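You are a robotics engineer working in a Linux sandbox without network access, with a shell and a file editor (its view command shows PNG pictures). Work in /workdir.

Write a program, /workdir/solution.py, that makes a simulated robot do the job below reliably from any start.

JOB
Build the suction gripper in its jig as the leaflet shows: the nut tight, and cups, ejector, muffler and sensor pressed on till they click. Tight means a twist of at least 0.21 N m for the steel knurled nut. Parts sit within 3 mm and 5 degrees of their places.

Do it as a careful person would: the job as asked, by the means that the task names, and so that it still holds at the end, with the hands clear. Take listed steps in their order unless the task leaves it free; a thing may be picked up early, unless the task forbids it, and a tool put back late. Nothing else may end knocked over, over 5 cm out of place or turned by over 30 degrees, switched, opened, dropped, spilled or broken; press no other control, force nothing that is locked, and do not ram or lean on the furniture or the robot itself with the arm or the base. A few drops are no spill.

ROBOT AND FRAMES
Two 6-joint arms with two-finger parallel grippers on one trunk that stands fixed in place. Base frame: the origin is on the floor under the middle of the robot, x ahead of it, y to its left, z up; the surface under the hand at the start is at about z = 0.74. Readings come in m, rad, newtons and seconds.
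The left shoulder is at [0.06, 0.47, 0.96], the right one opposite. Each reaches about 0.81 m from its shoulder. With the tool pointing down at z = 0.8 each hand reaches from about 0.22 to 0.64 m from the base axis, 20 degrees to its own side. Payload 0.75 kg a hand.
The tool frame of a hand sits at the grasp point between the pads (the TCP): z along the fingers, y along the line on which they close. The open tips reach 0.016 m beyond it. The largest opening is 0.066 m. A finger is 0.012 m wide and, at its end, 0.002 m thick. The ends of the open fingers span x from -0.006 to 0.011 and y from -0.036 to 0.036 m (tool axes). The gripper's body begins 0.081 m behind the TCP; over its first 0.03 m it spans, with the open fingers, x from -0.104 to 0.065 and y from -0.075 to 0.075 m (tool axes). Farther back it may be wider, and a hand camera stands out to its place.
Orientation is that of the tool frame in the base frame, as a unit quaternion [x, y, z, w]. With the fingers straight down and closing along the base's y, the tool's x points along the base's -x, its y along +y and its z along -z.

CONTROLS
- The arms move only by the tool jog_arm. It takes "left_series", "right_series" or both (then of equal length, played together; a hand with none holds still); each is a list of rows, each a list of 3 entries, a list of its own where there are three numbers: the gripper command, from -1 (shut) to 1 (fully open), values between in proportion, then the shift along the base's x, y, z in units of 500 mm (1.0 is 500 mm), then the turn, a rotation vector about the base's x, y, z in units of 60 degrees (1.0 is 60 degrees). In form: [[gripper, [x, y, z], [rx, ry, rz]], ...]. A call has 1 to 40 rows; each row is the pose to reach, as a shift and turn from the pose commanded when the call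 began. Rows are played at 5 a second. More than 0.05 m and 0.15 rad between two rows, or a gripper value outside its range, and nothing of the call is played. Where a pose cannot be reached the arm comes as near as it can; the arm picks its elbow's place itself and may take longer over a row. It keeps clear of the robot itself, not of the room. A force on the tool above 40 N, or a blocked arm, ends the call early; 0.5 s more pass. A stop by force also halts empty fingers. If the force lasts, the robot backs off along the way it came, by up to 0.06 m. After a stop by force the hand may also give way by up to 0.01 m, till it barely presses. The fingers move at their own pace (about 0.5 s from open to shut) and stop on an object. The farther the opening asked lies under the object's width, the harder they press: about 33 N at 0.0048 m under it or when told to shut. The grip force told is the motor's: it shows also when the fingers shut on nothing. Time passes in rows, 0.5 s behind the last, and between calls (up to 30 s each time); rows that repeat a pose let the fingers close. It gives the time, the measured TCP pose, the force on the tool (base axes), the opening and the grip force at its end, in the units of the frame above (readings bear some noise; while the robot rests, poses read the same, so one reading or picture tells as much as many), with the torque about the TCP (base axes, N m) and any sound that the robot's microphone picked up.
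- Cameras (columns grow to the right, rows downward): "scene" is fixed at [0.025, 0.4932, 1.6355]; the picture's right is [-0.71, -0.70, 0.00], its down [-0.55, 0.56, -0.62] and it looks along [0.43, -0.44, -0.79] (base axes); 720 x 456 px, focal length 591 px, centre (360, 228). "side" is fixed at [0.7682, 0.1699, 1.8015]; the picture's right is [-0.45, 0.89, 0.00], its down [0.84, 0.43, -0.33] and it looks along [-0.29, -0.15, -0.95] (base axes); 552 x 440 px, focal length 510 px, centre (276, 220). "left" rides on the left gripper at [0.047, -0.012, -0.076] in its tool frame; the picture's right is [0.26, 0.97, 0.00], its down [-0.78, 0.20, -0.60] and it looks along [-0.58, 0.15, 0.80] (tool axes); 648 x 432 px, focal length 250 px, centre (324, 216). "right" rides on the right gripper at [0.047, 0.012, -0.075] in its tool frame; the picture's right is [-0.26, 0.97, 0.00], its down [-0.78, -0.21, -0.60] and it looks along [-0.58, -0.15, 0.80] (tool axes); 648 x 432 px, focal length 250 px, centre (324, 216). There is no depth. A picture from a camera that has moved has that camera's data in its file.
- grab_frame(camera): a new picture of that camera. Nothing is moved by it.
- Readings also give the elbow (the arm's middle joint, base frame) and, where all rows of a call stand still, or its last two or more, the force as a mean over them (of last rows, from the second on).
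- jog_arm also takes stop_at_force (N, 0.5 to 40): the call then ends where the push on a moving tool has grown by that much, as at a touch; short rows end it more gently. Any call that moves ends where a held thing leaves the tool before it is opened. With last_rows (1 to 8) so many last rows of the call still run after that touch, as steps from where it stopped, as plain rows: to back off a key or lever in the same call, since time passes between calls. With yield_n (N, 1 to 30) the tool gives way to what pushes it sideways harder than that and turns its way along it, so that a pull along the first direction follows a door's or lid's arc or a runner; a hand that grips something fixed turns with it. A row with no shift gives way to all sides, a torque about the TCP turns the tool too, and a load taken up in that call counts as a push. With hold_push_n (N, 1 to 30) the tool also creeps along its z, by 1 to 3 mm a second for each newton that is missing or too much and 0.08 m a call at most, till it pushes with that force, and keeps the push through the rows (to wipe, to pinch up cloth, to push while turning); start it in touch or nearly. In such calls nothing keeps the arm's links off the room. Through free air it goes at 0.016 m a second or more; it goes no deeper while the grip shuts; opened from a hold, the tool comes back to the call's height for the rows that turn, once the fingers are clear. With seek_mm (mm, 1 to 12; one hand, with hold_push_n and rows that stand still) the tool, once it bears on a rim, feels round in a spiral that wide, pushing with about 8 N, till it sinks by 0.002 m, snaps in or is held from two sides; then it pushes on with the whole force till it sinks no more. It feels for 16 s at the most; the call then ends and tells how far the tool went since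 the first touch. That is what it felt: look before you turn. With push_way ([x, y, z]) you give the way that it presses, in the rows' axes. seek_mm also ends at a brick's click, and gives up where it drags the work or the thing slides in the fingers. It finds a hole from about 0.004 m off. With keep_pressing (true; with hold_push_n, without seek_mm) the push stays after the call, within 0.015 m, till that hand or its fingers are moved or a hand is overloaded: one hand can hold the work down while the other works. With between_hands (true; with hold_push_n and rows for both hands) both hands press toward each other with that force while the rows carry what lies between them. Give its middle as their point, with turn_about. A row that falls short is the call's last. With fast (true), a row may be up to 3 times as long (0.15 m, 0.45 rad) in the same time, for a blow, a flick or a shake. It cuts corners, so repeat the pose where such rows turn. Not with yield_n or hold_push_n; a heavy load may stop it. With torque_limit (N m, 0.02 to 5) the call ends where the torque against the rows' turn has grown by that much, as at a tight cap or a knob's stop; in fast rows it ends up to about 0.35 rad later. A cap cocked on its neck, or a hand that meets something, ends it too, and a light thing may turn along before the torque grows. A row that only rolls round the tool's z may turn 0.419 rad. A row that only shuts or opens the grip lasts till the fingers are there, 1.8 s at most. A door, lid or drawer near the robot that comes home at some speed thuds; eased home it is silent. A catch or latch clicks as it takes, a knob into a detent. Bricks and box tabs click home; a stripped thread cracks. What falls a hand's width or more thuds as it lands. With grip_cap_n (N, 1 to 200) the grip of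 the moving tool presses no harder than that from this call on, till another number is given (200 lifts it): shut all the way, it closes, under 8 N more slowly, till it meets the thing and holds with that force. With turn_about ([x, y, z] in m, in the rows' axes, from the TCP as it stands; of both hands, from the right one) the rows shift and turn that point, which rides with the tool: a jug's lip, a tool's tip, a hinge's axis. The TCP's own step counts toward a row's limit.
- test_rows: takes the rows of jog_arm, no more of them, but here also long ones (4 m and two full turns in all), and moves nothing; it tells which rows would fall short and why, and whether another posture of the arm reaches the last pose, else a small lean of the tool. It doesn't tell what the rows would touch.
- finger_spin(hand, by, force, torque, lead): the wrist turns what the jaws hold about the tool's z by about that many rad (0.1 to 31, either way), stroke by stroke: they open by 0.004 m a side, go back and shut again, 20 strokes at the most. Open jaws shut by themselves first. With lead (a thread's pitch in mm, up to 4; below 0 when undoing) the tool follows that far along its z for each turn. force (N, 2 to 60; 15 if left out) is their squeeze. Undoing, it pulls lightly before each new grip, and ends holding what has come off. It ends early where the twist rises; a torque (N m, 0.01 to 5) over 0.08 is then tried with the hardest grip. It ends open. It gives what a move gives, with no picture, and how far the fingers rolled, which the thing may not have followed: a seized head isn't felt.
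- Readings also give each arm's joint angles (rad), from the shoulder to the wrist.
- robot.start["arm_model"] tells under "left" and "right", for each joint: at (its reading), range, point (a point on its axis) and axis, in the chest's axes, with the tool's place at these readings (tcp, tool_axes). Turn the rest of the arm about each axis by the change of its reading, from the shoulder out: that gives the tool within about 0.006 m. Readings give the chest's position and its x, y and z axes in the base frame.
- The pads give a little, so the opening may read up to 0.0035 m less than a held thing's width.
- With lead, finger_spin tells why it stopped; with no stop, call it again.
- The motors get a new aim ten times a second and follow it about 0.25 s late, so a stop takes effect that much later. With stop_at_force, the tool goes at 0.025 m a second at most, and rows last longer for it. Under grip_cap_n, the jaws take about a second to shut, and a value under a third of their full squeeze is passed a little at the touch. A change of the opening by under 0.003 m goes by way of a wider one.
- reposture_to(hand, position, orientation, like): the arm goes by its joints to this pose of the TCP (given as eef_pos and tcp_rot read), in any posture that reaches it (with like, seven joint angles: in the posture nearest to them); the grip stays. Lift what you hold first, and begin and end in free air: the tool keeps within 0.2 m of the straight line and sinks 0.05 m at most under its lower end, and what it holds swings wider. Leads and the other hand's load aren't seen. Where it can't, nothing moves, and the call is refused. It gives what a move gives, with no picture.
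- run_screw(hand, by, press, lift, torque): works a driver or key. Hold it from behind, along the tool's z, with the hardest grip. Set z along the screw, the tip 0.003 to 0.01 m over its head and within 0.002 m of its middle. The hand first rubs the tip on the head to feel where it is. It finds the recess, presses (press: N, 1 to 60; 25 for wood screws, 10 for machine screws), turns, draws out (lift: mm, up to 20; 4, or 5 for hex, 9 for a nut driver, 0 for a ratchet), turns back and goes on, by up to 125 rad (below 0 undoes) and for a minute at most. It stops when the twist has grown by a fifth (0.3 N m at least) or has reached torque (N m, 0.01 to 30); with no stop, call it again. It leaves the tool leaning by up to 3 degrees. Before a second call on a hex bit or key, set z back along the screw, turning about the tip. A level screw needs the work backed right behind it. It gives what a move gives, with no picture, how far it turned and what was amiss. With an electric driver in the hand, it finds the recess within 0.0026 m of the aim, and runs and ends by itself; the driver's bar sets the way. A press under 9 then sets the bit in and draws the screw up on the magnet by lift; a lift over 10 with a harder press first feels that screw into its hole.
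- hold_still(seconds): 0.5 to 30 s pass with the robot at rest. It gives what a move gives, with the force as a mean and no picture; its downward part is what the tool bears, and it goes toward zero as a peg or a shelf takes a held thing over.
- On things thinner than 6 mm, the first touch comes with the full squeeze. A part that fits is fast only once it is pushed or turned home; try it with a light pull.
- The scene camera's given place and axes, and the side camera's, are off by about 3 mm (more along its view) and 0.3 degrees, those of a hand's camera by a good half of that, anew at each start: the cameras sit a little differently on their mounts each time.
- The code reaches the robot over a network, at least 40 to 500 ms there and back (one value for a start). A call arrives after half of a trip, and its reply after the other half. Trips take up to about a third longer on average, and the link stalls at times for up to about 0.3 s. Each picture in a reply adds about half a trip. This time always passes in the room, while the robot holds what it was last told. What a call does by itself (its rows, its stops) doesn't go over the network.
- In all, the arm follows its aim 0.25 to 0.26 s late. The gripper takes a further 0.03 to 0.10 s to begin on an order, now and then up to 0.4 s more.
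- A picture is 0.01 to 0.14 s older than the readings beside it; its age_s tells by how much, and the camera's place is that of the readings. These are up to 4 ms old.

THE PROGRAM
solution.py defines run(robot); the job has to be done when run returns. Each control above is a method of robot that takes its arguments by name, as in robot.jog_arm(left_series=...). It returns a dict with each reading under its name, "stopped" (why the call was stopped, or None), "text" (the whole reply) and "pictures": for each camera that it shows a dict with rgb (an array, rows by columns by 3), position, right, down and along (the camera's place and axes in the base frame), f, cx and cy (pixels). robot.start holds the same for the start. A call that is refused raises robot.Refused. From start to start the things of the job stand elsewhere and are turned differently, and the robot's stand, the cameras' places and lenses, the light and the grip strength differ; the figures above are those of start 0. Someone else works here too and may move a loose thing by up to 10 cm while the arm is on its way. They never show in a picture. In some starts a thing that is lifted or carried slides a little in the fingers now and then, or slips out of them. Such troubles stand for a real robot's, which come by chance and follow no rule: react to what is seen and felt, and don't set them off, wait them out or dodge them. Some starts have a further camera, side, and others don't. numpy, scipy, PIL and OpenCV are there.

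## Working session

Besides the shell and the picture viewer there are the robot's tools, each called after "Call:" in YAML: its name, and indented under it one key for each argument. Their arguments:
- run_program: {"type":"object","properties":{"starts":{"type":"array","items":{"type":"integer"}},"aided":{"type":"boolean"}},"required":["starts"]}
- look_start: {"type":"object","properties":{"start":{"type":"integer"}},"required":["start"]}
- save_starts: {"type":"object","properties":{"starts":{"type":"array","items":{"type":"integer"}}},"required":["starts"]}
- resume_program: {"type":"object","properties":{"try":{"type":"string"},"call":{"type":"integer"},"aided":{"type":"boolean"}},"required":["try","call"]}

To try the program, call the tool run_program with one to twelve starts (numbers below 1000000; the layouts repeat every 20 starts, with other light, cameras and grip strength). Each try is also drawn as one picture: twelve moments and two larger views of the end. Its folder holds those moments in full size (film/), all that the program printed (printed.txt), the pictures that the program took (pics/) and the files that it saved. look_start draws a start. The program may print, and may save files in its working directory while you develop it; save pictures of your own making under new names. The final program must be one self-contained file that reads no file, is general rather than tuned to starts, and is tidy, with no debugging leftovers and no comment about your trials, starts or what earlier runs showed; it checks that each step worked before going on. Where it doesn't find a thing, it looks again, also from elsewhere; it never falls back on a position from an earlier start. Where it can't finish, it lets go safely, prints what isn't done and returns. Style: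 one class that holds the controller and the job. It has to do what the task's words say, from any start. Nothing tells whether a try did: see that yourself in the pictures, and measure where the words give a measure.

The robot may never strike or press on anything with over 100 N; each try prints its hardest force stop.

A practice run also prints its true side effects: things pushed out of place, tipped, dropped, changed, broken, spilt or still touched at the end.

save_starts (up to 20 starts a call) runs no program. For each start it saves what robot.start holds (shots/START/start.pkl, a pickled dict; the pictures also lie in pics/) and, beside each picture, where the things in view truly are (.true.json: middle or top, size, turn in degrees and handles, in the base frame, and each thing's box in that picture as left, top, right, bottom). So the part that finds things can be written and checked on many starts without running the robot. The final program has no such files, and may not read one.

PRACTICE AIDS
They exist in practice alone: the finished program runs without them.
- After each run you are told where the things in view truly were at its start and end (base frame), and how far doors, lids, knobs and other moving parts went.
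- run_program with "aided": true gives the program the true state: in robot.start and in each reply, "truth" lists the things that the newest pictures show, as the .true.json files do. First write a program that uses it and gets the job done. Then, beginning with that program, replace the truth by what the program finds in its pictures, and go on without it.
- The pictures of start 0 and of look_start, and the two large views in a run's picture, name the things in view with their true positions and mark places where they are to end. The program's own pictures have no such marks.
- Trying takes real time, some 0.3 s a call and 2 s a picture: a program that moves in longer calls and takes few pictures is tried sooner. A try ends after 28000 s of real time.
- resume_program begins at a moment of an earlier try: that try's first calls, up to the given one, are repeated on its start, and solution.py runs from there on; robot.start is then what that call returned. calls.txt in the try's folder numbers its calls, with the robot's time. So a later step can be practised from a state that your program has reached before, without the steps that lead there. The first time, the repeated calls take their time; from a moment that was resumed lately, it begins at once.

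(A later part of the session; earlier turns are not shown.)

```bash
cd /workdir; sed -n 1,420p src/f_builder.py
```

```text
# ---------------------------------------------------------------- the job

def handling(width, grip, entries, force=4.0, weight=0.0, holes=((0, 0),), spare=None):
    """How wide a part is where it is held and where that is, the heights above its seat at which it meets a guide
    (mm), its weight where that counts (N) and the places that have to find their guides. A fallen part may offer a
    spare hold: width, place and the heading of the hand."""
    return SimpleNamespace(width=width * MM, grip=np.array(grip) * MM, entries=np.array(entries) * MM, force=force,
                           weight=weight, holes=np.array([(x, y, 0) for x, y in holes]) * MM,
                           slack=min(3, entries[-1] / 2) * MM, spare=spare)


def stands(T):
    return lean_of(T) < 25 * DEG


def middle_of(part, T):
    return moved(T, (SKINS[part.name].min(0) + SKINS[part.name].max(0)) / 2)


def could_rest(part, T, floor):
    """Whether a part at a pose lies in one of the ways that it can on a level face, or has something to lean on."""
    leans = np.array([0] + [lean_of(rest) for rest in FALLEN[part.name]])
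    heights = floor(moved(T, SKINS[part.name])[:, None] + np.array([(1, 1, 0), (1, -1, 0), (-1, 1, 0), (-1, -1, 0)]) * 4 * MM)
    return np.abs(leans - lean_of(T)).min() < 10 * DEG or np.ptp(heights) > 2 * MM


def twins(T, period, step=15 * DEG):
    """The poses that are as good as this one for a part that looks alike each period of a turn (0: at any turn)."""
    return [T @ upright((0, 0, 0), yaw) for yaw in np.arange(0, FULL_TURN - 0.01, period or step)]


def grasps_of(part, T, floor):
    """Poses of the hand in the axes of a part that rests at T: from above if it stands, else from all round. The
    fingertips stay off what it rests on."""
    how, grasps = HANDLING[part.name], []
    headings = {0: [0], FULL_TURN: [0, np.pi]}.get(part.period, np.arange(0, 360, 15) * DEG)
    holds = [(how.grip, how.width, headings if stands(T) else [0, np.pi])]
    if how.spare and not stands(T):
        width, grip, heading = how.spare
        holds.append((np.array(grip) * MM, width * MM, [heading * DEG, heading * DEG + np.pi]))
    for grip, width, headings in holds:
        jaws, nearly_shut = fingers(width + 0.014), fingers(width + 0.004)
        tips = np.array([(x, y * (width / 2 + gap), 0.016) for x in (-MM, 9 * MM) for y in (1, -1) for gap in (0, 0.008)])
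        for tilt in (np.arange(10, 51, 4) if stands(T) else np.arange(-180, 180, 5)) * DEG:
            for hand in (T @ hand_pose(grip, heading, tilt) for heading in headings):
                lift = (floor(moved(hand, tips)) - moved(hand, tips)[:, 2]).max() + 1.5 * MM
                hand = shifted(hand, lift * UP * (0 < lift < 6 * MM))
                if stands(T) or (hand[2, 2] < -0.45 and abs(hand[2, 1]) < 0.3
                                 and gap_to(nearly_shut, hand, moved(T, SKINS[part.name])) > 0):
                    grasps.append(SimpleNamespace(hand=inverse(T) @ hand, width=width, jaws=jaws))
    return grasps


def lookouts_from(near):
    return sorted({near, *LOOKOUTS}, key=lambda spot: np.hypot(spot[0] - near[0], spot[1] - near[1]))


FULL_TURN = 2 * np.pi
HANDLING = {
    "flange": handling(40, (0, 0, 27), [8], weight=1.3, spare=(56, (0, 0, 15), 0)),
    "stem": handling(16, (0, 0, 17), [10]),
    "frame": handling(28, (-35, -90, 6), [40, 20], 2.0, 2.7, STEM_PLACES),
    "nut": handling(31.6, (0, 0, 10), [3.5], weight=0.8),
    "ejector": handling(24, (0, 0, 16), [7], spare=(49.6, (-6.2, 0, 16), 90)),
    "sensor": handling(26, (0, 0, 15), [7], spare=(36, (0, 0, 15), 90)),
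    "muffler": handling(15, (0, 0, 30), [12]),
    "sleeve": handling(17.8, (0, 0, 13), [32]),
    "cup": handling(30, (0, 0, 23), [12]),
}
# The leaflet's steps: a part, what it sits on, and where in that thing's axes (mm). The nut is set on its thread.
LEAFLET = ([("flange", "jig", (0, 0, 10))] + [("stem", "jig", (*at, 22)) for at in STEM_PLACES]
           + [("frame", "jig", (0, 0, 44)), ("nut", "jig", (0, 0, 60.5)), ("ejector", "frame", (0, 52, 8)),
              ("sensor", "frame", (0, -52, 8)), ("muffler", "ejector", (6, 0, 13))]
           + [(name, "jig", (*at, z)) for name, z in (("sleeve", 52), ("cup", 72)) for at in STEM_PLACES])
NUT_HOME, NUT_TILT, STROKE, TIGHT = 52 * MM, 32 * DEG, 45 * DEG, 0.21
HANDOVER_COST = 4
CLICKING = ("ejector", "sensor", "muffler", "cup")
LOOKS_ALIKE = {"flange": 0, "nut": 0, "stem": 0, "sleeve": 0, "cup": 0, "muffler": 0, "holder": np.pi / 2}
# The ways in which a part may lie when it has fallen.
FALLEN = {name: [rot_y(lean * DEG) for lean in leans] for name, leans in {
    "flange": (90, 122), "stem": (92,), "frame": (), "nut": (90, 180), "ejector": (90, 180), "sensor": (90, -90, 180),
    "muffler": (90,), "sleeve": (90,), "cup": (71, 85, 180)}.items()}
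for box in ("ejector", "sensor"):
    FALLEN[box] += [rot_x(90 * DEG), rot_x(-90 * DEG)]
SKINS = {name: skin(shape) for name, shape in SHAPES.items()}
BENCH = ((0.22, 0.76), (-0.62, 0.62))
FREE_SPOTS = [(0.38, 0.0), (0.36, 0.14), (0.36, -0.14)]
LOOKOUTS = [(0.53, 0.02), (0.55, 0.33), (0.43, -0.2), (0.61, -0.22), (0.53, -0.38), (0.42, 0.2), (0.64, 0.2),
            (0.42, 0.45), (0.65, 0.45), (0.4, -0.4), (0.66, -0.42), (0.33, 0.0), (0.32, 0.25), (0.32, -0.25)]
FULL_OPENING = 0.066
SCATTER = np.array([0.5, 1.2, 1.8, 1.5, 1.3, 2]) * 1e-3


class GripperBuilder:
    """Steers the two arms by their cameras and builds the gripper."""

    def __init__(self, robot):
        self.robot = robot
        self.things = []
        self.views = {}
        self.jig = None
        self.clicked = False
        self.left, self.right = self.arms = [self.new_arm(side) for side in ("left", "right")]
        self.take_readings(robot.start)
        for arm in self.arms:
            arm.aim = self.aim_for(arm, arm.q)

    def new_arm(self, side):
        hand, start = body([], np.eye(4), name="hand"), self.robot.start
        return SimpleNamespace(side=side, shoulder=SHOULDERS[side] + start["chest position"], hand=hand,
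                               told_mount=inverse(read_pose(start, side)) @ told_pose(start["pictures"][side]),
                               camera=body([], camera_mount(side), parent=hand), bulk=hand_body(side), load=None,
                               errors=np.zeros(len(ERROR_SPREAD)), doubt=np.diag(ERROR_SPREAD ** 2), q=None, aim=None,
                               bias=np.zeros(6), last_look=None, opening=None, jaws=FULL_OPENING, parked=False, sure=False)

    def other(self, arm):
        return self.right if arm is self.left else self.left

    # ------------------------------------------------------------ moving

    def take_readings(self, reply):
        self.reply = reply
        self.clicked |= any(sound in reply["text"] for sound in ("snap", "click", "heard: pop"))
        for arm in self.arms:
            joints = np.delete(reply[f"{arm.side}_joint angles"], 2) * JOINT_SIGNS[arm.side]
            self.note_pose(arm, read_pose(reply, arm.side), joints)
            opening = reply[f"{arm.side}_opening"]
            if arm.opening is None or abs(opening - arm.opening) > 0.25 * MM:
                arm.opening, arm.hand.shape = opening, fingers(opening)

    def note_pose(self, arm, T, joints):
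        """Merges a reading of the tool's pose with one of the joints: each is rounded, in its own way."""
        weights = np.repeat([8, 0.85], 3)
        J = slopes_of(arm_pose, joints) * weights[:, None]
        miss = twist_between(arm_pose(joints), shifted(T, -arm.shoulder)) * weights
        arm.q = joints + np.linalg.solve(J.T @ J + np.eye(6), J.T @ miss)
        arm.hand.T = true_pose(arm, arm.q)

    def jog(self, arm, aims, **limits):
        """Plays joint aims as rows. Tells whether all of them were played."""
        arm.parked = False
        steps = [arm.aim]
        for aim in aims:
            step = twist_between(arm_pose(steps[-1]), arm_pose(aim))
            count = int(max(np.linalg.norm(step[:3]) / 0.04, np.linalg.norm(step[3:]) / 0.12)) + 1
            steps += list(np.linspace(steps[-1], aim, count + 1)[1:])
        for first in range(1, len(steps), 40):
            start, rows = arm_pose(arm.aim), []
            for T in map(arm_pose, steps[first:first + 40]):
                rows.append([float(2 * arm.jaws / FULL_OPENING - 1), ((T[:3, 3] - start[:3, 3]) / 0.5).tolist(),
                             (rotation_vector(T[:3, :3] @ start[:3, :3].T) / (60 * DEG)).tolist()])
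            self.take_readings(self.robot.jog_arm(**{f"{arm.side}_series": rows}, **limits))
            arm.aim = steps[first:first + 40][-1]
            whole = not (self.reply["stopped"] or "out of reach" in self.reply["text"] or "short by" in self.reply["text"])
            if not whole:
                arm.aim, arm.sure = self.aim_for(arm, arm.q), False
                break
        if arm.load and (arm.opening < 0.3 * arm.grasp.width or "left the tool" in self.reply["text"]):
            part, arm.load = arm.load, None
            self.leave(part, placed(part), 5)
            raise LookupError(f"the {part.name} slipped out of the fingers")
        return whole

    def set_jaws(self, arm, opening):
        arm.jaws = float(np.clip(opening, 0, FULL_OPENING))
        self.jog(arm, [arm.aim] * 3)

    def give(self, arm, q):
        """How far the joints yield to each newton that acts on the load along x, y and z."""
        return arm_pose(q)[:3, :3] @ slopes_of(lambda q: arm_pose(q) @ pose(arm.load.T[:3, 3]), q)[:3] / STIFFNESS

    def aim_for(self, arm, q, way=0.0):
        """The aim under which the joints rest at q, or come to it while they move one way or the other."""
        sag = sag_of(q)
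        if arm.load and HANDLING[arm.load.name].weight:
            sag = sag - HANDLING[arm.load.name].weight * self.give(arm, q)[2]
        return q - sag - arm.bias + way * drag_of(sag)

    def relax(self, arm):
        """Takes the strain off the joints, so that they stay where they are."""
        self.jog(arm, np.linspace(arm.aim, self.aim_for(arm, arm.q), 3)[1:])

    def glide(self, arm, goal, pitch=0.02, relax=True):
        """Goes straight to a pose."""
        start, path = arm.hand.T, [arm.q]
        turn = rotation_vector(start[:3, :3].T @ goal[:3, :3])
        count = int(max(np.linalg.norm(goal[:3, 3] - start[:3, 3]) / pitch, np.linalg.norm(turn) / 0.1)) + 1
        for share in np.arange(1, count + 1) / count:
            T = shifted(start @ twist_pose(np.r_[0, 0, 0, share * turn]), share * (goal[:3, 3] - start[:3, 3]))
            path.append(joints_for(arm, T, path[-1][3]))
        return self.follow(arm, path, relax)

    def aims_along(self, arm, path):
        """The aims for a path of joint angles, each joint's leading it by its friction."""
        aims, way, turned_at = [], np.zeros(6), path[0]
        for q, ahead in zip(path, path[1:] + path[-1:]):
            way = np.where(np.abs(ahead - turned_at) > 0.0005, np.sign(ahead - turned_at), way)
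            turned_at = np.where(way * (ahead - turned_at) > 0, ahead, turned_at)
            aims.append(self.aim_for(arm, q, way))
        return [(arm.aim + aims[0]) / 2, *aims]

    def follow(self, arm, path, relax=True):
        aims = self.aims_along(arm, path)
        whole = self.jog(arm, [*aims, *(np.linspace(aims[-1], self.aim_for(arm, path[-1]), 3) if relax else aims[-1:])])
        if whole and relax:
            arm.bias = np.clip(arm.bias + 0.35 * np.clip(arm.q - path[-1], -0.008, 0.008), -0.012, 0.012)
        return whole

    def short_step(self, arm, goal, points, upward=1.3 * MM):
        """The step of the joints that brings points of the hand to their places. Each joint that moves adds its own
        scatter, while friction holds the others still, so only those are moved that are worth it."""
        def error(q):
            T = true_pose(arm, q)
            shifts = (moved(T, points) - moved(goal, points)) / [0.5 * MM, 0.5 * MM, upward] / len(points) ** 0.5
            return np.r_[shifts.ravel(), twist_between(goal, T)[3:] / (0.9 * DEG)]

        miss = -error(arm.q)
        J = np.array([error(arm.q + 1e-5 * step) + miss for step in np.eye(6)]).T / 1e-5
        scatter = np.c_[np.diag(SCATTER), np.linalg.pinv(slopes_of(arm_pose, arm.q))[:, :3] * 0.4 * MM]
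        choices = []
        for code in range(1, 64):
            used = np.array([code >> k & 1 for k in range(6)], bool)
            step = np.zeros(6)
            step[used] = np.linalg.solve(J[:, used].T @ J[:, used] + np.eye(used.sum()) / 0.1 ** 2, J[:, used].T @ miss)
            choices.append((np.sum((miss - J @ step) ** 2) + np.sum((J[:, used] @ scatter[used]) ** 2), step))
        return min(choices, key=lambda choice: choice[0])[1]

    def nudge(self, arm, goal, points):
        return self.follow(arm, list(np.linspace(arm.q, arm.q + self.short_step(arm, goal, points), 3)))

    def reached(self, arm, goal, points, beside, above):
        offsets = moved(arm.hand.T, points) - moved(goal, points)
        return np.hypot(*offsets.T[:2]).max() < beside and np.abs(offsets[:, 2]).max() < above

    def settle(self, arm, goal, points, beside, above=1.5 * MM):
        for _ in range(4):
            if self.reached(arm, goal, points, beside, above):
                return
            self.nudge(arm, goal, points)

    def regain_aim(self, arm):
        """Orders the arm's pose outright, in free air: rows only count from an aim, and a stop changes that."""
        aim = self.aim_for(arm, arm.q)
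        T = shifted(arm_pose(aim), arm.shoulder)
        try:
            self.take_readings(self.robot.reposture_to(
                hand=arm.side, position=T[:3, 3].tolist(), like=np.insert(aim * JOINT_SIGNS[arm.side], 2, 0).tolist(),
                orientation=Rotation.from_matrix(T[:3, :3]).as_quat().tolist()))
        except self.robot.Refused:
            return
        arm.aim, arm.sure = aim, not self.reply["stopped"]

    def travel(self, arm, goal):
        """Goes to a pose, as high as it takes to pass over everything."""
        cloud = self.obstacles(arm.load)
        start = arm.hand.T
        for level in min(start[2, 3], goal[2, 3]) + np.arange(0, 0.25, 0.015):
            ends = [self.within_reach(arm, shifted(T, max(0, level - T[2, 3]) * UP)) for T in (start, goal)]
            path = np.linspace(joints_for(arm, ends[0], arm.q[3]), joints_for(arm, ends[1]), 14)
            if all(min(self.gaps(arm, true_pose(arm, q), cloud)) > 0.02 for q in path):
                break
        if level > start[2, 3] + 2 * MM:
            self.glide(arm, ends[0], relax=False)
        if not arm.sure:
            self.regain_aim(arm)
        count = int(max(np.abs(path[-1] - path[0]) / [0.05, 0.06, 0.08, 0.12, 0.12, 0.12])) + 2
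        self.follow(arm, list(np.linspace(arm.q, path[-1], count)))
        if level > goal[2, 3] + 2 * MM:
            self.glide(arm, goal)

    def within_reach(self, arm, T):
        wrist = wrist_place(from_shoulder(arm, T))
        excess = np.hypot(wrist[0], wrist[1]) - np.sqrt(0.594 ** 2 - wrist[2] ** 2)
        return shifted(T, -max(0, excess) * unit(wrist * [1, 1, 0]))

    def heading_to(self, arm, point):
        return np.arctan2(point[1] - arm.shoulder[1], point[0] - arm.shoulder[0])

    def parking_place(self, arm):
        return np.array([0.36, 0.92 * arm.shoulder[1], TABLE + 0.2])

    def park(self, arm):
        if not arm.parked:
            self.travel(arm, hand_pose(self.parking_place(arm), 0, 0))
            arm.parked = True

    # ------------------------------------------------------------ planning

    def obstacles(self, *left_out):
        clouds = [moved(placed(b), SKINS[b.name]) for b in self.things if not any(rides_on(b, o) for o in left_out)]
        return np.vstack(clouds + [np.zeros((0, 3))])

    def gaps(self, arm, T, cloud, jaws=None):
        """The room round the fingers with their load, and round the rest of the hand."""
        cloud = cloud[np.sum((cloud - moved(T, [0, 0, -0.05])) ** 2, axis=1) < 0.26 ** 2]
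        tips = gap_to(jaws or arm.hand.shape, T, cloud)
        if arm.load and not jaws:
            tips = min(tips, gap_to(arm.load.shape, T @ arm.load.T, cloud))
        corners = moved(from_shoulder(arm, T), np.vstack([part.corners for part in arm.bulk]))
        platform = np.maximum(corners[:, 0] - 0.16, corners[:, 2] + 0.125).min()
        return tips, min(gap_to(arm.bulk, T, cloud), platform - 0.01)

    def strain(self, arm, T, cloud, jaws, limit=np.inf):
        """A cost of working at a pose and of coming up to it: tilt, tight reach, a straight wrist, little room."""
        poses = [backed_off(T, distance) for distance in (0, 0.02, 0.05)]
        reach = max(np.linalg.norm(wrist_place(from_shoulder(arm, there))) - 0.002 * k for k, there in enumerate(poses))
        cost = (max(0, reach - 0.5) / 0.045) ** 2 + (max(0, reach - 0.565) / 0.018) ** 2
        cost += ((np.pi - lean_of(T)) / (40 * DEG)) ** 2
        if reach > 0.592 or cost > limit:
            return np.inf
        joints = np.array([joints_for(arm, there) for there in poses])
        cost += (max(0, 0.35 - joints[:, 4].min()) / 0.15) ** 2 + joints[0, 3] ** 2 + 0.5 * joints[0, 5] ** 2
        if np.any(joints < JOINT_RANGE[0]) or np.any(joints > JOINT_RANGE[1]) or joints[:, 4].min() < 0.1 or cost > limit:
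            return np.inf
        tips, bulk = np.min([self.gaps(arm, there, cloud, jaws) for there in poses], axis=0)
        if tips < 0.5 * MM or bulk < 2.5 * MM:
            return np.inf
        return cost + (max(0, 0.016 - bulk) / 0.005) ** 2 + (max(0, 0.004 - tips) / 0.002) ** 2

    def can_reach(self, arm, T):
        q = joints_for(arm, T, arm.q[3])
        return (np.linalg.norm(wrist_place(from_shoulder(arm, T))) < 0.597 and q[4] > 0.05
                and np.all((q > JOINT_RANGE[0]) & (q < JOINT_RANGE[1])))

    def easiest(self, arm, poses, grasp, cloud, limit=np.inf):
        """Of some poses of a part, the one that suits a grasp best, and its cost."""
        best = (np.inf, None)
        for T in poses:
            cost = self.strain(arm, T @ grasp.hand, cloud, grasp.jaws, min(limit, best[0]))
            best = (cost, T) if cost < best[0] else best
        return best

    def plan(self, part, start, goals):
        """The easiest way for either arm to take a part from a pose to one of some others."""
        cloud, best = self.obstacles(part), SimpleNamespace(cost=np.inf)
        starts = twins(start, 0) if part.period == 0 and abs(start[2, 2]) > 0.9 else [start]
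        for grasp in grasps_of(part, start, relief(self.apart_from(part))):
            for arm in self.arms:
                first, here = self.easiest(arm, starts, grasp, cloud, best.cost)
                if first < best.cost:
                    second, there = self.easiest(arm, goals, grasp, cloud, best.cost - first)
                    if first + second < best.cost:
                        best = SimpleNamespace(cost=first + second, arm=arm, grasp=grasp, start=here, goal=there)
        return best

    def route(self, part, seats):
        """The first move on the easiest way to a seat: straight there, or to where the other hand can take over. A
        fallen part is turned upright in one move or two, and first laid elsewhere where that helps."""
        start, spots = placed(part), self.free_spots(part)
        if stands(start):
            goals, enough, rests = seats, HANDOVER_COST + 2, self.ways_to_lay(part, np.eye(3), spots[:1], 30 * DEG)
        else:
            lean = 0 if lean_of(start) < 105 * DEG else 45 * DEG if part.name == "flange" else 90 * DEG
            goals, enough = self.ways_to_lay(part, rot_y(lean), spots, 15 * DEG), 3 * HANDOVER_COST
            rests = self.ways_to_lay(part, start[:3, :3], spots, 45 * DEG)
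        best = self.plan(part, start, goals)
        best.final = stands(start)
        if best.cost > enough:
            choices = [[T] for T in rests]
            if stands(start) and part.period == 0:
                choices = [twins(rests[0], 0)]
            for first in sorted((self.plan(part, start, poses) for poses in choices), key=lambda plan: plan.cost):
                if first.cost + HANDOVER_COST + 1 < best.cost:
                    first.cost += HANDOVER_COST + self.plan(part, first.goal, goals).cost
                    first.final = False
                    best = min(best, first, key=lambda plan: plan.cost)
        return best

    def free_spots(self, part):
        """Places on the table with room round them; both hands reach the first."""
        cloud, spots = self.obstacles(part), []
        for middle in FREE_SPOTS:
            shifts = np.array([(x, y) for x in np.arange(-0.06, 0.061, 0.01) for y in np.arange(-0.1, 0.11, 0.01)])
            room = np.array([np.hypot(*(cloud[:, :2] - middle - shift).T).min() for shift in shifts])
            best = np.argmax(np.minimum(room, 0.075) - 0.3 * np.hypot(*shifts.T))
            spots.append(np.array([*(middle + shifts[best]), TABLE]))
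        return spots

    def ways_to_lay(self, part, axes, spots, step):
        """The poses of a part that has these axes, turned on in steps, and rests on whatever is at some spots."""
        floor, poses = relief(self.apart_from(part)), []
        for spot in spots:
            for T in twins(pose(), 0, step):
                T = T @ pose(axes=axes)
                place = spot - middle_of(part, T)
                poses.append(pose([*place[:2], resting_height(part.shape, T[:3, :3], place, floor)], T[:3, :3]))
        return poses

    def plan_shove(self, part):
        """The easiest stroke of the shut fingertips that pushes a part toward more room: arm, start and end."""
        T, floor, shut = placed(part), relief(self.apart_from(part)), fingers(0)
        clouds, own = (self.obstacles(), self.obstacles(part)), moved(T, SKINS[part.name])
        ways, target = [rot_z(a)[:, 0] for a in np.arange(0, 360, 20) * DEG], moved(T, HANDLING[part.name].grip)
        ring, best = np.array(ways), (np.inf, None, None, None)
        for way in ways:
            if resting_height(part.shape, T[:3, :3], T[:3, 3] + np.outer([0.015, 0.03], way), floor).max() > T[2, 3] + 3 * MM:
                continue
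            crowding = 30 * np.mean(floor(target + 0.03 * way + np.vstack([0.025 * ring, 0.04 * ring])) > own[:, 2].min() + 3 * MM)
            for behind in np.arange(14, 60, 6) * MM:
                stroke = target + np.outer(np.linspace(-behind, 0.02, 9), way)
                stroke[:, 2] = floor(stroke[:, None] + 6 * MM * ring).max() + 9 * MM
                if stroke[0, 2] > own[:, 2].max() + 4 * MM:
                    continue
                for arm in self.arms:
                    for turn, tilt in itertools.product(np.array([-40, 0, 40]) * DEG, np.array([10, 25, 40]) * DEG):
                        ends = [hand_pose(stroke[k], self.heading_to(arm, target) + turn, tilt) for k in (0, -1)]
                        cost = crowding + 50 * behind
                        for end, cloud in zip(ends, clouds):
                            cost += self.strain(arm, end, cloud, shut, best[0] - cost) if cost < best[0] else 0
                        best = min(best, (cost, arm, *ends), key=lambda plan: plan[0])
        return best[1:]

    # ------------------------------------------------------------ seeing

    def picture(self, arm):
        picture = self.robot.grab_frame(camera=arm.side)["pictures"][arm.side]
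        self.note_pose(arm, told_pose(picture) @ inverse(arm.told_mount), arm.q)
        return make_view(picture, arm.camera)
```

```bash
cd /workdir; sed -n 420,760p src/f_builder.py
```

```text
        return make_view(picture, arm.camera)

    def family(self, thing):
        return [thing] + [b for b in self.things if b is not thing and rides_on(b, thing)]

    def apart_from(self, thing):
        return [b for b in self.things if not rides_on(b, thing)]

    def calibrate_camera(self, arm):
        """Finds how the camera sits on the hand from where it sees the fingertips, against a background that shows
        them well."""
        fits, arm.camera.cov = [], spread(2, 0.17)
        for turn in np.array([55, 20, -20, -55]) * DEG * np.sign(arm.shoulder[1]):
            self.travel(arm, hand_pose(self.parking_place(arm), turn, 0))
            sightings, arm.camera.T = [], camera_mount(arm.side)
            for opening in (0.036, FULL_OPENING):
                self.set_jaws(arm, opening)
                view = self.picture(arm)
                sightings.append((view, finger_edges(view, arm.hand, arm.opening)))
            refine(sightings, [arm.camera], [arm.camera.T], (5, 5, 4, 3, 2, 1.5, 1, 0.8, 0.7, 0.7))
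            fits.append((np.mean([support(edges)[0] for _, edges in sightings]), arm.camera.T))
            if fits[-1][0] > 0.8:
                break
        arm.camera.T = max(fits, key=lambda fit: fit[0])[1]

    def look(self, arm, *things, view=None):
        """Corrects the poses of the hand and of these things by a picture. Tells whether it shows all of them."""
        view, hand = view or self.picture(arm), arm.hand
        J = self.doubt_hand(arm)
        expected, scene = hand.T, self.things + [hand]
        for thing in things:
            thing.T = thing.prior
        anchors = [b for b in self.things if rides_on(b, self.jig) and not any(rides_on(b, t) for t in things)]
        anchored = bool(anchors) and visible_edges(view, anchors, scene).weight.sum() > 25
        if anchored and align(view, anchors, [hand], scene) < 0.35:
            hand.T, anchored = expected, False
        steady = anchored
        for thing in things:
            loose = not steady and not rides_on(thing, hand)
            before = hand.T
            if thing.parent is hand:
                self.track(view, thing, scene)
            else:
                align(view, self.family(thing), [thing] + [hand] * loose, scene)
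            thing.seen = self.evidence(view, thing, scene) > 0.33
            steady |= loose and thing.seen
            if not thing.seen:
                thing.T, hand.T = thing.prior, before
        seen = [thing for thing in things if thing.seen]
        shown = (anchors if anchored else []) + [b for b in self.things if any(rides_on(b, thing) for thing in seen)]
        if shown:
            for _ in range(2):
                view.edges = visible_edges(view, shown, scene)
                cov = refine([(view, view.edges)], [hand] + seen, [expected] + [b.prior for b in seen], (1, 0.7, 0.7))
            gain = arm.doubt @ J.T @ np.linalg.inv(hand.cov)
            arm.errors = arm.errors + gain @ twist_between(expected, hand.T)
            arm.doubt = arm.doubt - gain @ (hand.cov - cov[:6, :6]) @ gain.T
            hand.T = true_pose(arm, arm.q)
        for thing in seen:
            if thing.parent is None or thing.parent is hand:
                thing.prior = thing.T
        return len(seen) == len(things)

    def track(self, view, part, scene):
        """Finds the load in the fingers: where it was, unless the picture speaks plainly for a slide."""
        fits = []
        for shift_mm, turn_deg, slide_mm, count in ((0.6, 1.2, 0, 2), (0.8, 6, 4, 8)):
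            part.T, part.cov = part.prior, held_spread(part.prior, shift_mm, turn_deg)
            part.cov[:3, :3] += np.outer(placed(part)[2, :3], placed(part)[2, :3]) * (slide_mm * MM) ** 2
            align(view, [part], [part], scene, count)
            refine([(view, visible_edges(view, [part], scene))], [part], [part.prior], (1, 0.7, 0.7))
            fits.append((self.evidence(view, part, scene), part.T))
        (stayed, part.T), (slid, T) = fits
        if slid > max(stayed + 0.04, 0.33):
            part.T = part.prior = T
        part.cov = held_spread(part.prior, 0.6, 1.2)

    def doubt_hand(self, arm):
        """Lets what was learned at the last look fade with the way gone since, and gives the hand its covariance."""
        fade = np.ones(len(ERROR_SPREAD))
        if arm.last_look is not None:
            fade[PASSING] = np.exp(-np.linalg.norm(arm.q - arm.last_look) - 0.02)
        arm.errors, arm.last_look = arm.errors * fade, arm.q
        arm.doubt = arm.doubt * np.outer(fade, fade) + np.diag(ERROR_SPREAD ** 2 * (1 - fade ** 2))
        J = slopes_of(lambda errors: true_pose(arm, arm.q, errors), arm.errors)
        arm.hand.T, arm.hand.cov = true_pose(arm, arm.q), J @ arm.doubt @ J.T
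        return J

    def evidence(self, view, thing, scene):
        """From 0 to 1, how well a picture bears out the edges and the colours of a thing where it is thought to be."""
        bodies = self.family(thing)
        edges = visible_edges(view, bodies, scene)
        colours, thing.shown = resemblance(view, bodies, scene)
        if edges.weight.sum() < 3:
            return 0.0
        _, pixels, normals, _ = edge_pixels(view, edges)
        offset, strength = nearest_edges(view, edges, pixels, normals, np.full(len(pixels), 1.3))
        edges.match = strength ** 2 / (strength ** 2 + 0.035 ** 2) * np.exp(-0.5 * (offset / 0.9) ** 2)
        return support(edges)[0] * colours ** 0.5

    def overlook(self, arm, spot, turn=0.0, tilt=12 * DEG, distance=0.31):
        """Goes to where the camera has a spot in plain view; if that is near the shoulder, from right above."""
        self.park(self.other(arm))
        spot, cloud = np.r_[spot, TABLE][:3], self.obstacles()
        tilt = min(tilt, (np.hypot(*(spot - arm.shoulder)[:2]) - 0.3) / distance - 17 * DEG)
        axes = hand_pose(spot, self.heading_to(arm, spot) + turn, tilt)[:3, :3]
        for further in np.arange(0, 0.11, 0.02):
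            eye = spot - (distance + further) * axes @ np.array([-0.29, 0, 0.957])
            goal = self.within_reach(arm, pose(eye - axes @ arm.camera.T[:3, 3], axes))
            if min(self.gaps(arm, goal, cloud, fingers(FULL_OPENING))) > 0.02:
                break
        arm.jaws = FULL_OPENING
        self.travel(arm, goal)

    def view_at(self, spot, *stance):
        """A picture of a spot, by the nearer hand, that keeps the pose from which it was taken."""
        arm = self.left if spot[1] > -0.02 else self.right
        self.overlook(arm, spot, *stance)
        view = self.picture(arm)
        self.look(arm, view=view)
        view.hand = body(arm.hand.shape, arm.hand.T, arm.hand.cov)
        view.camera = body([], arm.camera.T, parent=view.hand)
        return view

    def view_of(self, spot):
        if spot not in self.views:
            self.views[spot] = self.view_at(spot)
        return self.views[spot]

    def match(self, view, thing, area, level=None, count=3):
        """Poses for a thing in a picture with their merits, the best first: upright at a level, or lying in any way
        on whatever is there."""
        bodies, period = self.family(thing), LOOKS_ALIKE.get(thing.name, FULL_TURN)
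        known, results, before = self.apart_from(thing), [], view.hand.T
        hidden = covered(view, known, 0.045 if level is None else np.inf) | covered(view, [view.hand])
        floor = relief(known) if level is None else lambda points: np.full(points.shape[:-1], level)
        rests = [np.eye(3)] + (FALLEN[thing.name] if level is None else [])
        poses = [T for _, T in likely_poses(view, bodies, rests, period, area, hidden, floor, count)[:8]]
        if thing.seat is not None and all(low < at < high for at, (low, high) in zip(thing.seat[:2, 3], area)):
            poses.append(thing.seat)
        for T in poses:
            thing.T, thing.cov = T, resting_spread(T, period, 5, 5)
            align(view, bodies, [thing] + [view.hand] * (self.jig is None), known + [view.hand])
            results.append((self.evidence(view, thing, known + [view.hand]) * min(1, thing.shown + 0.3), thing.T))
            view.hand.T = before
        return sorted(results, key=lambda result: -result[0])

    def find(self, thing, near, level=TABLE):
        """Searches the bench for an upright thing, from a point outward, till it is plainly seen."""
        best = (0.0, None)
        for spot in lookouts_from(near):
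            best = max([best, *self.match(self.view_of(spot), thing, BENCH, level)], key=lambda result: result[0])
            if best[0] > 0.55:
                break
        if best[0] < 0.4:
            raise RuntimeError(f"the {thing.name} was not found")
        self.leave(thing, best[1], 5)

    def fit_to_views(self, views, part, T, sink_mm, lean_deg):
        """Fits a part to two pictures, from its pose in the first, which leaves its distance open. Gives its merit,
        how much outline it explains, and its pose."""
        known, hand = self.apart_from(part), views[1].hand
        before, sight = hand.T, unit(moved(inverse(T), placed(views[0].camera)[:3, 3]))
        part.T, part.cov = T, resting_spread(T, part.period, 1.5, 3, 0.3, lean_deg)
        part.cov[:3, :3] += np.outer(sight, sight) * (sink_mm * MM) ** 2
        align(views[1], [part], [part], known + [hand])
        for doubts in ((2, 1.5, 1), (1, 0.7, 0.7)):
            sightings = [(view, visible_edges(view, [part], known + [view.hand])) for view in views]
            refine(sightings, [part, hand], [T, before], doubts)
        merits, shown = np.array([(self.evidence(view, part, known + [view.hand]), part.shown) for view in views]).T
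        hand.T = before
        return merits @ shown / max(shown.sum(), 1), sum(np.prod(support(e)) for _, e in sightings if len(e.points)), part.T

    def identify(self, views, part, point):
        """How a part lies near a point, from two close pictures: its merit and its pose. It may lean on something."""
        fits, area = [(0, 0.0, None)], [(middle - 0.025, middle + 0.025) for middle in point[:2]]
        floor = relief(self.apart_from(part))
        for pair in (views, views[::-1]):
            for _, T in self.match(pair[0], part, area, count=2)[:4]:
                for favour, sink_mm, lean_deg in ((1, 0.3, 0.3), (0.93, 8, 10)):
                    merit, explained, fitted = self.fit_to_views(pair, part, T, sink_mm, lean_deg)
                    if could_rest(part, fitted, floor):
                        fits.append((favour * merit * explained ** 0.4, merit, fitted))
        return max(fits, key=lambda fit: fit[0])[1:]

    def search(self, part, expected):
        """Searches the bench for a part that may have fallen, and looks closely at what resembles it most; first where
        it is expected, if anywhere. A place counts for less each time that it has led to nothing."""
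        def letdown(point):
            return 0.06 * sum(np.linalg.norm(point - other) < 0.02 for other in part.found_at)

        sure, best, followed = 0.48 if VIVID[part.shape[0].stuff] else 0.55, (0.4, None), []
        leads = [(1.0, middle_of(part, part.T))] * expected
        for spot in [None] * expected + lookouts_from((part.T[0, 3] - 0.04, part.T[1, 3])) + [None] * 3:
            if spot:
                leads += [(merit, middle_of(part, T)) for merit, T in self.match(self.view_of(spot), part, BENCH)]
            leads = [(merit, point) for merit, point in leads
                     if merit > 0.28 and min(np.hypot(*(point - arm.shoulder)[:2]) for arm in self.arms) < 0.73
                     and all(np.linalg.norm(point - other) > 0.02 for other in followed)]
            if leads:
                followed.append(max(leads, key=lambda lead: lead[0] - letdown(lead[1]))[1])
                views = [self.view_at(followed[-1], turn * DEG, 20 * DEG, 0.21) for turn in (-30, 30)]
                merit, T = self.identify(views, part, followed[-1])
                best = max(best, (merit - letdown(followed[-1]), T), key=lambda result: result[0])
            if best[0] > max(0.45, sure - 0.03 * (len(followed) - 1 + 2 * expected)):
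                break
        if best[1] is None:
            raise RuntimeError(f"the {part.name} was not found")
        part.found_at.append(middle_of(part, best[1]))
        return best[1]

    def find_again(self, part, expected=False):
        """Searches for a part whose pose is not known: first for what it stood in, then for the part itself."""
        self.views, stand = {}, part.parent
        if stand is not None and not rides_on(stand, self.jig):
            self.find(stand, tuple(placed(stand)[:2, 3]))
            if self.shows(self.view_of(tuple(placed(part)[:2, 3])), part):
                return
        part.period = LOOKS_ALIKE.get(part.name, FULL_TURN)
        self.leave(part, self.ways_to_lay(part, placed(part)[:3, :3], [middle_of(part, placed(part))], FULL_TURN)[0], 5)
        self.things = self.apart_from(part)
        try:
            T = self.search(part, expected)
        finally:
            self.things.append(part)
        if part.period == 0 and abs(T[2, 2]) < 0.9:
            T = T @ upright((0, 0, 0), np.arctan2(-T[2, 1], -T[2, 0]))
        self.leave(part, T, 4)

    def shows(self, view, part):
        """Whether a picture shows a part where it should be."""
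        known = self.apart_from(part) + [view.hand]
        copy = body(part.shape, placed(part), resting_spread(placed(part), part.period, 4, 3))
        align(view, [copy], [copy], known)
        return self.evidence(view, copy, known) > 0.4

    def leave(self, thing, T, doubt_mm):
        """Notes that a thing rests loose at a pose."""
        loose = (1, 2) if lean_of(T) > 3 * DEG else ()
        self.attach(thing, None, T, resting_spread(T, LOOKS_ALIKE.get(thing.name, 1), doubt_mm, doubt_mm, *loose))

    def attach(self, thing, parent, T, cov):
        thing.parent, thing.T, thing.prior, thing.cov = parent, T, T, cov

    def add(self, name, parent=None, at=(0, 0, 0)):
        thing = body(SHAPES[name], np.eye(4), name=name)
        thing.period, thing.seat, thing.found_at = LOOKS_ALIKE.get(name, FULL_TURN), None, []
        self.attach(thing, parent, pose(np.array(at) * MM), spread([0.6, 0.6, 0.15], 0.2))
        self.things.append(thing)
        return thing

    def survey(self):
        for arm in self.arms:
            self.calibrate_camera(arm)
        self.view_of(LOOKOUTS[0])
        jig = self.add("jig")
        self.find(jig, LOOKOUTS[0])
        self.jig, self.views = jig, {}
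        jig.T = upright(np.r_[jig.T[:2, 3], TABLE], yaw_of(jig.T))
        for arm in self.arms:
            for turn, tilt, distance in ((0, 12, 0.3), (-35, 25, 0.22), (35, 25, 0.22)):
                self.overlook(arm, jig.T[:3, 3], turn * DEG, tilt * DEG, distance)
                self.look(arm)
        for name, near, level in (("frame", 3, 0.014), ("flange", 2, 0), ("holder", 4, 0), ("ejector", 2, 0),
                                  ("sensor", 4, 0), ("nut", 2, 0), ("tray", 1, 0)):
            self.view_of(LOOKOUTS[near])
            thing = self.add(name)
            if name == "holder":
                self.add("muffler", thing, (0, 0, 2))
            if name == "tray":
                for kind, x in (("stem", 60), ("sleeve", 0), ("cup", -60)):
                    for y in TRAY_COLUMNS:
                        self.add(kind, thing, (x, y, 8))
            self.find(thing, LOOKOUTS[near], TABLE + level)
            if name == "frame":
                self.leave(self.add("stand"), shifted(thing.T, -level * UP), 2)
        self.views = {}

    def named(self, name):
        return [thing for thing in self.things if thing.name == name]

    # ------------------------------------------------------------ handling

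    def look_at(self, arm, part):
        """Looks at a resting part, together with what it stands in."""
        chain = [part.parent, part] if part.parent not in (None, self.jig) else [part]
        return self.look(arm, *chain)

    def grip(self, part, plan):
        """Takes hold of a part. Tells whether the hand has it."""
        arm, grasp = plan.arm, plan.grasp
        self.park(self.other(arm))
        self.turn_over(part, inverse(placed(part)) @ plan.start)

        def hand():
            return placed(part) @ grasp.hand

        arm.jaws = FULL_OPENING
        self.travel(arm, backed_off(hand(), 0.075))
        if not self.look_at(arm, part):
            return False
        arm.jaws = min(FULL_OPENING, grasp.width + 0.014)
        self.glide(arm, backed_off(hand(), 0.022))
        if not self.look_at(arm, part):
            return False
        self.settle(arm, backed_off(hand(), 0.022), [GRIP_POINT], 2 * MM, 3 * MM)
        self.glide(arm, shifted(hand(), 0.5 * MM * UP), 0.005)
        self.look_at(arm, part)
        self.settle(arm, hand(), [GRIP_POINT], 1.2 * MM, 1.2 * MM)
        self.set_jaws(arm, 0)
        if abs(arm.opening - grasp.width + 0.001) > 0.004:
            self.set_jaws(arm, grasp.width + 0.014)
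            self.glide(arm, backed_off(arm.hand.T, 0.05))
            return False
        loose = (1, 2) if lean_of(placed(part)) > 3 * DEG else ()
        part.cov = resting_spread(placed(part), part.period == FULL_TURN, 1.2, 3, *loose)
        self.look_at(arm, part)
        held = inverse(arm.hand.T) @ placed(part)
        self.attach(part, arm.hand, held, held_spread(held, 0.6, 1.2))
        arm.load, arm.grasp, part.found_at = part, grasp, []
        return True

    def let_go(self, arm, parent, T, cov):
        part, arm.load = arm.load, None
        self.relax(arm)
        self.set_jaws(arm, arm.grasp.width + 0.012)
        self.attach(part, parent, T, cov)
        self.glide(arm, backed_off(arm.hand.T, 0.05), 0.012)

    def set_down(self, arm, goal):
        """Stands or lays the load on the table."""
        part = arm.load
        self.travel(arm, backed_off(goal @ inverse(part.T), 0.03))
        self.look(arm, part)
        self.glide(arm, shifted(goal, 5 * MM * UP) @ inverse(part.T), 0.01)
        for depth in np.array([1.5, 3.5, 5.5]) * MM:
            self.bear(arm, self.sinking(arm, self.height_of(part, goal) + depth), 0)
            if self.height_of(part, goal) > 0.6 * MM - depth:
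                break
        T = pose([*placed(part)[:2, 3], goal[2, 3]], rot_z(yaw_of(placed(part) @ inverse(goal))) @ goal[:3, :3])
        self.let_go(arm, None, T, resting_spread(T, part.period == FULL_TURN, 2, 2))
```

```bash
cd /workdir; sed -n 760,1064p src/f_builder.py
```

```text
        self.let_go(arm, None, T, resting_spread(T, part.period == FULL_TURN, 2, 2))
        self.look(arm, part)
        self.leave(part, part.T, 4)

    def sinking(self, arm, drop, aside=0.0):
        """The step of the joints that takes the hand down."""
        return joints_for(arm, shifted(arm.hand.T, aside - drop * UP), arm.q[3]) - arm.q

    def bear(self, arm, step, force, sway=False):
        """Takes a step of the joints and then bears straight down with the load. A mere order to go deeper would
        push it outward. A swaying force helps it down a chamfer on which friction holds it."""
        count = int(np.linalg.norm(twist_between(arm_pose(arm.q), arm_pose(arm.q + step))[:3]) / (2.5 * MM)) + 2
        aims = self.aims_along(arm, list(np.linspace(arm.q, arm.q + step, count)))
        pushes = [-force * share * UP for share in (0, 0.5, 1, 1)]
        if sway:
            axes = rot_z(self.heading_to(arm, arm.hand.T[:3, 3]))
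            pushes += [axes @ [0.3 * np.cos(a) - 0.25, 0.15 * np.sin(a), -1] * force for a in np.arange(4, 15) * np.pi / 4]
            pushes += [-force * UP] * 2
        return self.jog(arm, [*aims, *(aims[-1] + np.array(pushes) @ self.give(arm, arm.q + step))])

    def height_of(self, part, seat):
        """How far the highest of a part's holes still is above its seat."""
        holes = HANDLING[part.name].holes
        return (moved(placed(part), holes) - moved(seat, holes))[:, 2].max()

    def work_down(self, arm, seat, stalls):
        """Works the load down its guides till it is home or stuck. Once it is in them, the grip is kept over the seat."""
        part = arm.load
        how = HANDLING[part.name]
        while stalls < 3 and not self.clicked:
            left = self.height_of(part, seat)
            if left < (how.slack if stalls else 1.5 * MM):
                return
            drop = 1 * MM if stalls else min(left, 12 * MM)
            aside = (moved(seat @ inverse(part.T), GRIP_POINT) - moved(arm.hand.T, GRIP_POINT)) * [1, 1, 0]
            leaning = np.linalg.norm(aside) > 2 * MM and left < how.entries[0] - 3 * MM
            self.bear(arm, self.sinking(arm, drop, aside * leaning), how.force * (1 + 0.25 * stalls),
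                      sway=stalls > 0 and not leaning)
            stalls = stalls + 1 if self.height_of(part, seat) > left - 1.5 * MM else 0

    def land(self, arm, guides, seat, entry, attempt):
        """Sets the load on a rim at some height above seat(). A touch swings the leaning hand outward, and friction
        locks it against going back, so it lands a little short; each further attempt lands a little elsewhere."""
        part = arm.load
        how = HANDLING[part.name]
        outward = unit((seat()[:3, 3] - arm.shoulder) * [1, 1, 0])
        spiral = 0.6 * attempt ** 0.5 * np.array([1.3 * np.cos(2.4 * attempt), 0.8 * np.sin(2.4 * attempt)])
        aside = ((spiral[0] - 1.2) * outward + spiral[1] * np.cross(UP, outward)) * MM
        twist = upright((0, 0, 0), (0, 4, -4, 0)[attempt % 4] * DEG * (part.name == "flange"))

        def over(height):
            return shifted(seat(), (entry + height) * UP + aside) @ twist @ inverse(part.T)

        self.glide(arm, over(5 * MM), 0.005)
        self.look(arm, *guides, part)
        holes = moved(part.T, how.holes)
        self.settle(arm, over(5 * MM), holes, 1.3 * MM, 3.5 * MM)
        self.bear(arm, self.short_step(arm, over(-3 * MM), holes, 2 * MM), 0.6 * how.force)
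        short = (seat()[:3, 3] - placed(part)[:3, 3]) @ outward
        if self.height_of(part, seat()) > entry - 1 * MM and short > 0.5 * MM:
            self.bear(arm, self.sinking(arm, 5 * MM), 0.3 * how.force)

    def insert(self, arm, base, place):
        """Threads the load into its guides and brings it home at a place on a base. Tells whether it got there."""
        part, guides = arm.load, [] if base is self.jig else [base]
        how = HANDLING[part.name]

        def seat():
            return placed(base) @ place

        entry = how.entries[0]
        self.travel(arm, backed_off(shifted(seat(), entry * UP) @ inverse(part.T), 0.04))
        self.look(arm, *guides, part)
        self.clicked = False
        height = self.height_of(part, seat())
        for attempt in range(4 if part.name == "flange" else 8):
            if not self.can_reach(arm, shifted(seat(), entry * UP) @ inverse(part.T)):
                break
            self.land(arm, guides, seat, entry, attempt)
            self.work_down(arm, seat(), int(self.height_of(part, seat()) > entry - 1.2 * MM))
            self.look(arm, *guides, part)
            height = self.height_of(part, seat())
            if part.name not in CLICKING:
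                if height < how.slack and lean_of(placed(part)) < 6 * DEG:
                    return True
            elif self.clicked or (height < entry - 3 * MM and self.press(arm)):
                return True
            entry = how.entries[how.entries > height - 4 * MM].min(initial=how.entries[0])
        self.glide(arm, shifted(arm.hand.T, (how.entries[0] + 0.01 - height) * UP), 0.005)
        return False

    def press(self, arm):
        """Pushes the load straight down, harder and harder. Tells whether it clicked."""
        for force in range(5, 21, 3):
            if self.clicked or not self.bear(arm, self.sinking(arm, 1 * MM), force):
                break
        return self.clicked

    def read_boss(self, arm):
        """Holds the flange up to the other hand's camera to see how its boss, hidden from above, is turned."""
        flange, viewer = arm.load, self.other(arm)
        spot = np.array([0.47, 0.08 * arm.shoulder[1], TABLE + 0.16])
        heading = self.heading_to(viewer, spot)
        axes = hand_pose(spot, heading, 34 * DEG)[:3, :3]
        eye = spot - 0.2 * np.array([np.cos(heading), np.sin(heading), 0.12])
        yaws, merits = np.arange(0, 90, 2) * DEG, 0
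        for turn in np.array([0, 20, 40]) * DEG * -np.sign(arm.shoulder[1]):
            self.travel(arm, upright(spot, self.heading_to(arm, spot) + turn) @ inverse(flange.T))
            if turn == 0:
                self.travel(viewer, pose(eye - axes @ viewer.camera.T[:3, 3], axes))
            merits += boss_merits(self.picture(viewer), flange, [arm.hand, viewer.hand], yaws)
        self.park(viewer)
        merits = merits + 0.6 * (np.roll(merits, 1) + np.roll(merits, -1))
        self.turn_over(flange, upright((0, 0, 0), yaws[merits.argmax()]))
        flange.period = np.pi / 2

    def turn_over(self, part, twin):
        """Gives a part other axes of its own, without changing where it is."""
        turn = np.kron(np.eye(2), twin[:3, :3])
        part.T, part.prior, part.cov = part.T @ twin, part.prior @ twin, turn.T @ part.cov @ turn

    def best_seat(self, arm, seats):
        """The seat that the hand can best bring its load to as it holds it now."""
        grasp = SimpleNamespace(hand=inverse(arm.load.T), jaws=arm.grasp.jaws)
        return self.easiest(arm, seats, grasp, self.obstacles(arm.load))

    def put_aside(self, arm):
        """Stands the load on a free spot of the table; failing that, lays it there as it hangs from the hand."""
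        part, spots = arm.load, self.free_spots(arm.load)
        goal = self.best_seat(arm, self.ways_to_lay(part, np.eye(3), spots, 15 * DEG))[1]
        if goal is None:
            axes = (hand_pose(spots[0], self.heading_to(arm, spots[0]), 20 * DEG) @ part.T)[:3, :3]
            goal = self.ways_to_lay(part, axes, spots, FULL_TURN)[0]
        self.set_down(arm, goal)

    def shove(self, part):
        """Pushes a part that no hand can grip out of its corner."""
        arm, start, end = self.plan_shove(part)
        if arm is None:
            raise LookupError(f"no hand can get at the {part.name}")
        self.park(self.other(arm))
        self.travel(arm, backed_off(start, 0.05))
        self.look_at(arm, part)
        self.set_jaws(arm, 0)
        self.glide(arm, start, 0.008)
        self.settle(arm, start, [GRIP_POINT], 2 * MM, 1.5 * MM)
        self.glide(arm, end, 0.004)
        self.glide(arm, backed_off(arm.hand.T, 0.05), 0.012)
        part.found_at = []

    def fetch(self, part):
        """Takes a part up. Gives the hand and the seat turned to suit it, or else makes a move toward that."""
        plan = self.route(part, twins(part.seat, part.period))
        if not np.isfinite(plan.cost):
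            self.shove(part)
            self.find_again(part)
            return None, None
        arm, fallen = plan.arm, not stands(placed(part))
        if not self.grip(part, plan):
            raise LookupError(f"the {part.name} was not where it should be")
        self.glide(arm, shifted(arm.hand.T, 0.025 * UP), 0.008)
        if fallen:
            self.set_down(arm, plan.goal)
            self.find_again(part, expected=True)
            return None, None
        if part.name == "flange":
            self.read_boss(arm)
        cost, seat = self.best_seat(arm, twins(part.seat, part.period))
        if cost < (HANDOVER_COST + 6 if part.name == "flange" or not plan.final else np.inf):
            return arm, seat
        if plan.final or part.name == "flange":
            self.put_aside(arm)
        else:
            self.set_down(arm, plan.goal)
        return None, None

    def release(self, arm, base, place):
        """Lets go of the load on its seat. Tells whether it is home: it has clicked, or a picture shows it there."""
        part = arm.load
        lean = 8 if part.name == "stem" else 2.5
        self.let_go(arm, base, place, spread([1, 1, 2.5], [lean, lean, 2 if part.period else 0.1]))
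        for turn in (0, 30, -30):
            if turn:
                self.overlook(arm, placed(part)[:3, 3], turn * DEG, 25 * DEG, 0.22)
            seen = self.look(arm, part)
            off = twist_between(place, part.T)
            if part.name in CLICKING or (seen and np.linalg.norm(off[:3]) < 3 * MM and lean_of(part.T) < 5 * DEG):
                off = off * [0.5, 0.5, 0, 0, 0, 0.5] * (part.name == "frame")
                self.attach(part, base, place @ twist_pose(off), spread([0.5, 0.5, 0.1], [0.1, 0.1, 0.4]))
                return True
        return False

    def fit(self, part, base, at):
        """Puts a part on its seat, which lies at a place in the axes of another thing. A part that gets lost on the way
        is searched for."""
        part.seat = placed(base) @ pose(np.array(at) * MM)
        for _ in range(16):
            try:
                arm, seat = self.fetch(part)
                if arm is None:
                    continue
                place = inverse(placed(base)) @ seat
                if not self.insert(arm, base, place):
                    self.put_aside(arm)
                    self.find_again(part, expected=True)
                elif not self.release(arm, base, place):
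                    self.find_again(part, expected=True)
                else:
                    return self.tighten(part) if part.name == "nut" else None
            except LookupError:
                self.find_again(part)
        raise RuntimeError(f"the {part.name} would not go on")

    # ------------------------------------------------------------ the nut

    def on_nut(self, arm, nut, turn):
        """The hand's pose on the nut, at a turn from the middle of its stroke."""
        point = moved(self.jig.T, [0, 0, nut.T[2, 3] + 10.5 * MM])
        return hand_pose(point, self.heading_to(arm, point) + turn, NUT_TILT)

    def swing(self, arm, nut, start, end, stepwise=False):
        """Swings the leaning hand round the nut's axis. Step by step, it gives the twists that it reads on the way."""
        path = [arm.q]
        for turn in np.linspace(start, end, int(abs(end - start) / (3 * DEG if stepwise else 0.11)) + 2)[1:]:
            path.append(joints_for(arm, self.on_nut(arm, nut, turn), path[-1][3]))
        aims = self.aims_along(arm, path)
        calls, twists = [[aim] for aim in aims[2:]] if stepwise else [aims + aims[-1:]], []
        for rows in calls:
            twists.append(self.reply[f"{arm.side}_moment"][2] if arm.sure and self.jog(arm, rows) else np.nan)
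        return np.array(twists)

    def turn_nut(self, arm, nut, reach, stepwise=False):
        """One stroke on the nut, from a turn to its opposite, with the hardest grip."""
        width = HANDLING["nut"].width
        nut.prior = pose(nut.T[2, 3] * UP)
        self.look(arm, nut)
        self.settle(arm, self.on_nut(arm, nut, reach), [GRIP_POINT], 2 * MM, 2 * MM)
        self.set_jaws(arm, 0)
        held = abs(arm.opening - width) < 4 * MM
        twists = self.swing(arm, nut, reach, -reach, stepwise) if held else None
        self.set_jaws(arm, width + 0.012)
        if not held:
            raise LookupError("the nut is not on its stud")
        return twists

    def nut_twist(self, arm, nut):
        """The twist that the nut withstands: what the arm reads on it beyond what it reads swinging free."""
        reach = 18 * DEG
        self.swing(arm, nut, -STROKE, reach)
        free = self.swing(arm, nut, reach, -reach, stepwise=True)
        self.swing(arm, nut, -reach, reach)
        twists = np.convolve(self.turn_nut(arm, nut, reach, stepwise=True) - free, np.ones(3) / 3, "valid")
        return twists[np.isfinite(twists)].max(initial=0)

    def tighten(self, nut):
        """Runs the nut down onto the frame and tightens it. No hand reaches it upright, so it leans and swings."""
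        arm, rest, twists = self.left, nut.cov, []
        self.park(self.right)
        nut.cov, arm.jaws = spread([0.4, 0.4, 2], [1, 1, 0.1]), HANDLING["nut"].width + 0.012
        for stroke in range(45):
            if stroke == 0 or not arm.sure:
                self.travel(arm, backed_off(self.on_nut(arm, nut, STROKE), 0.04))
                self.look(arm, nut)
                self.glide(arm, self.on_nut(arm, nut, STROKE), 0.006)
            self.turn_nut(arm, nut, STROKE)
            if nut.T[2, 3] - NUT_HOME > (0.5 * MM if stroke < 25 else 2 * MM):
                self.swing(arm, nut, -STROKE, STROKE)
                continue
            twists.append(self.nut_twist(arm, nut))
            if twists[-1] > 1.4 * TIGHT or sum(twist > 1.1 * TIGHT for twist in twists) > 2:
                self.glide(arm, backed_off(arm.hand.T, 0.05), 0.012)
                return self.attach(nut, self.jig, pose(NUT_HOME * UP), rest)
            self.swing(arm, nut, -18 * DEG, STROKE)
        self.glide(arm, backed_off(arm.hand.T, 0.05), 0.012)
        raise RuntimeError("the nut did not come tight")

    # ------------------------------------------------------------ the whole job

    def do_step(self, name, base, at):
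        part = next(part for part in self.named(name) if not rides_on(part, self.jig))
        self.fit(part, self.named(base)[0], at)

    def stand_back(self):
        """Puts down whatever is held and takes both hands out of the way."""
        for arm in sorted(self.arms, key=lambda arm: arm.parked):
            with contextlib.suppress(LookupError, self.robot.Refused):
                if arm.load:
                    self.put_aside(arm)
            with contextlib.suppress(LookupError, self.robot.Refused):
                self.park(arm)

    def build(self):
        steps = list(LEAFLET)
        try:
            self.survey()
            while steps:
                self.do_step(*steps[0])
                steps.pop(0)
        except (RuntimeError, self.robot.Refused) as trouble:
            print(f"Stopped: {trouble}. Not done: {', '.join(step[0] for step in steps)}.")
        self.stand_back()


def run(robot):
    GripperBuilder(robot).build()
```

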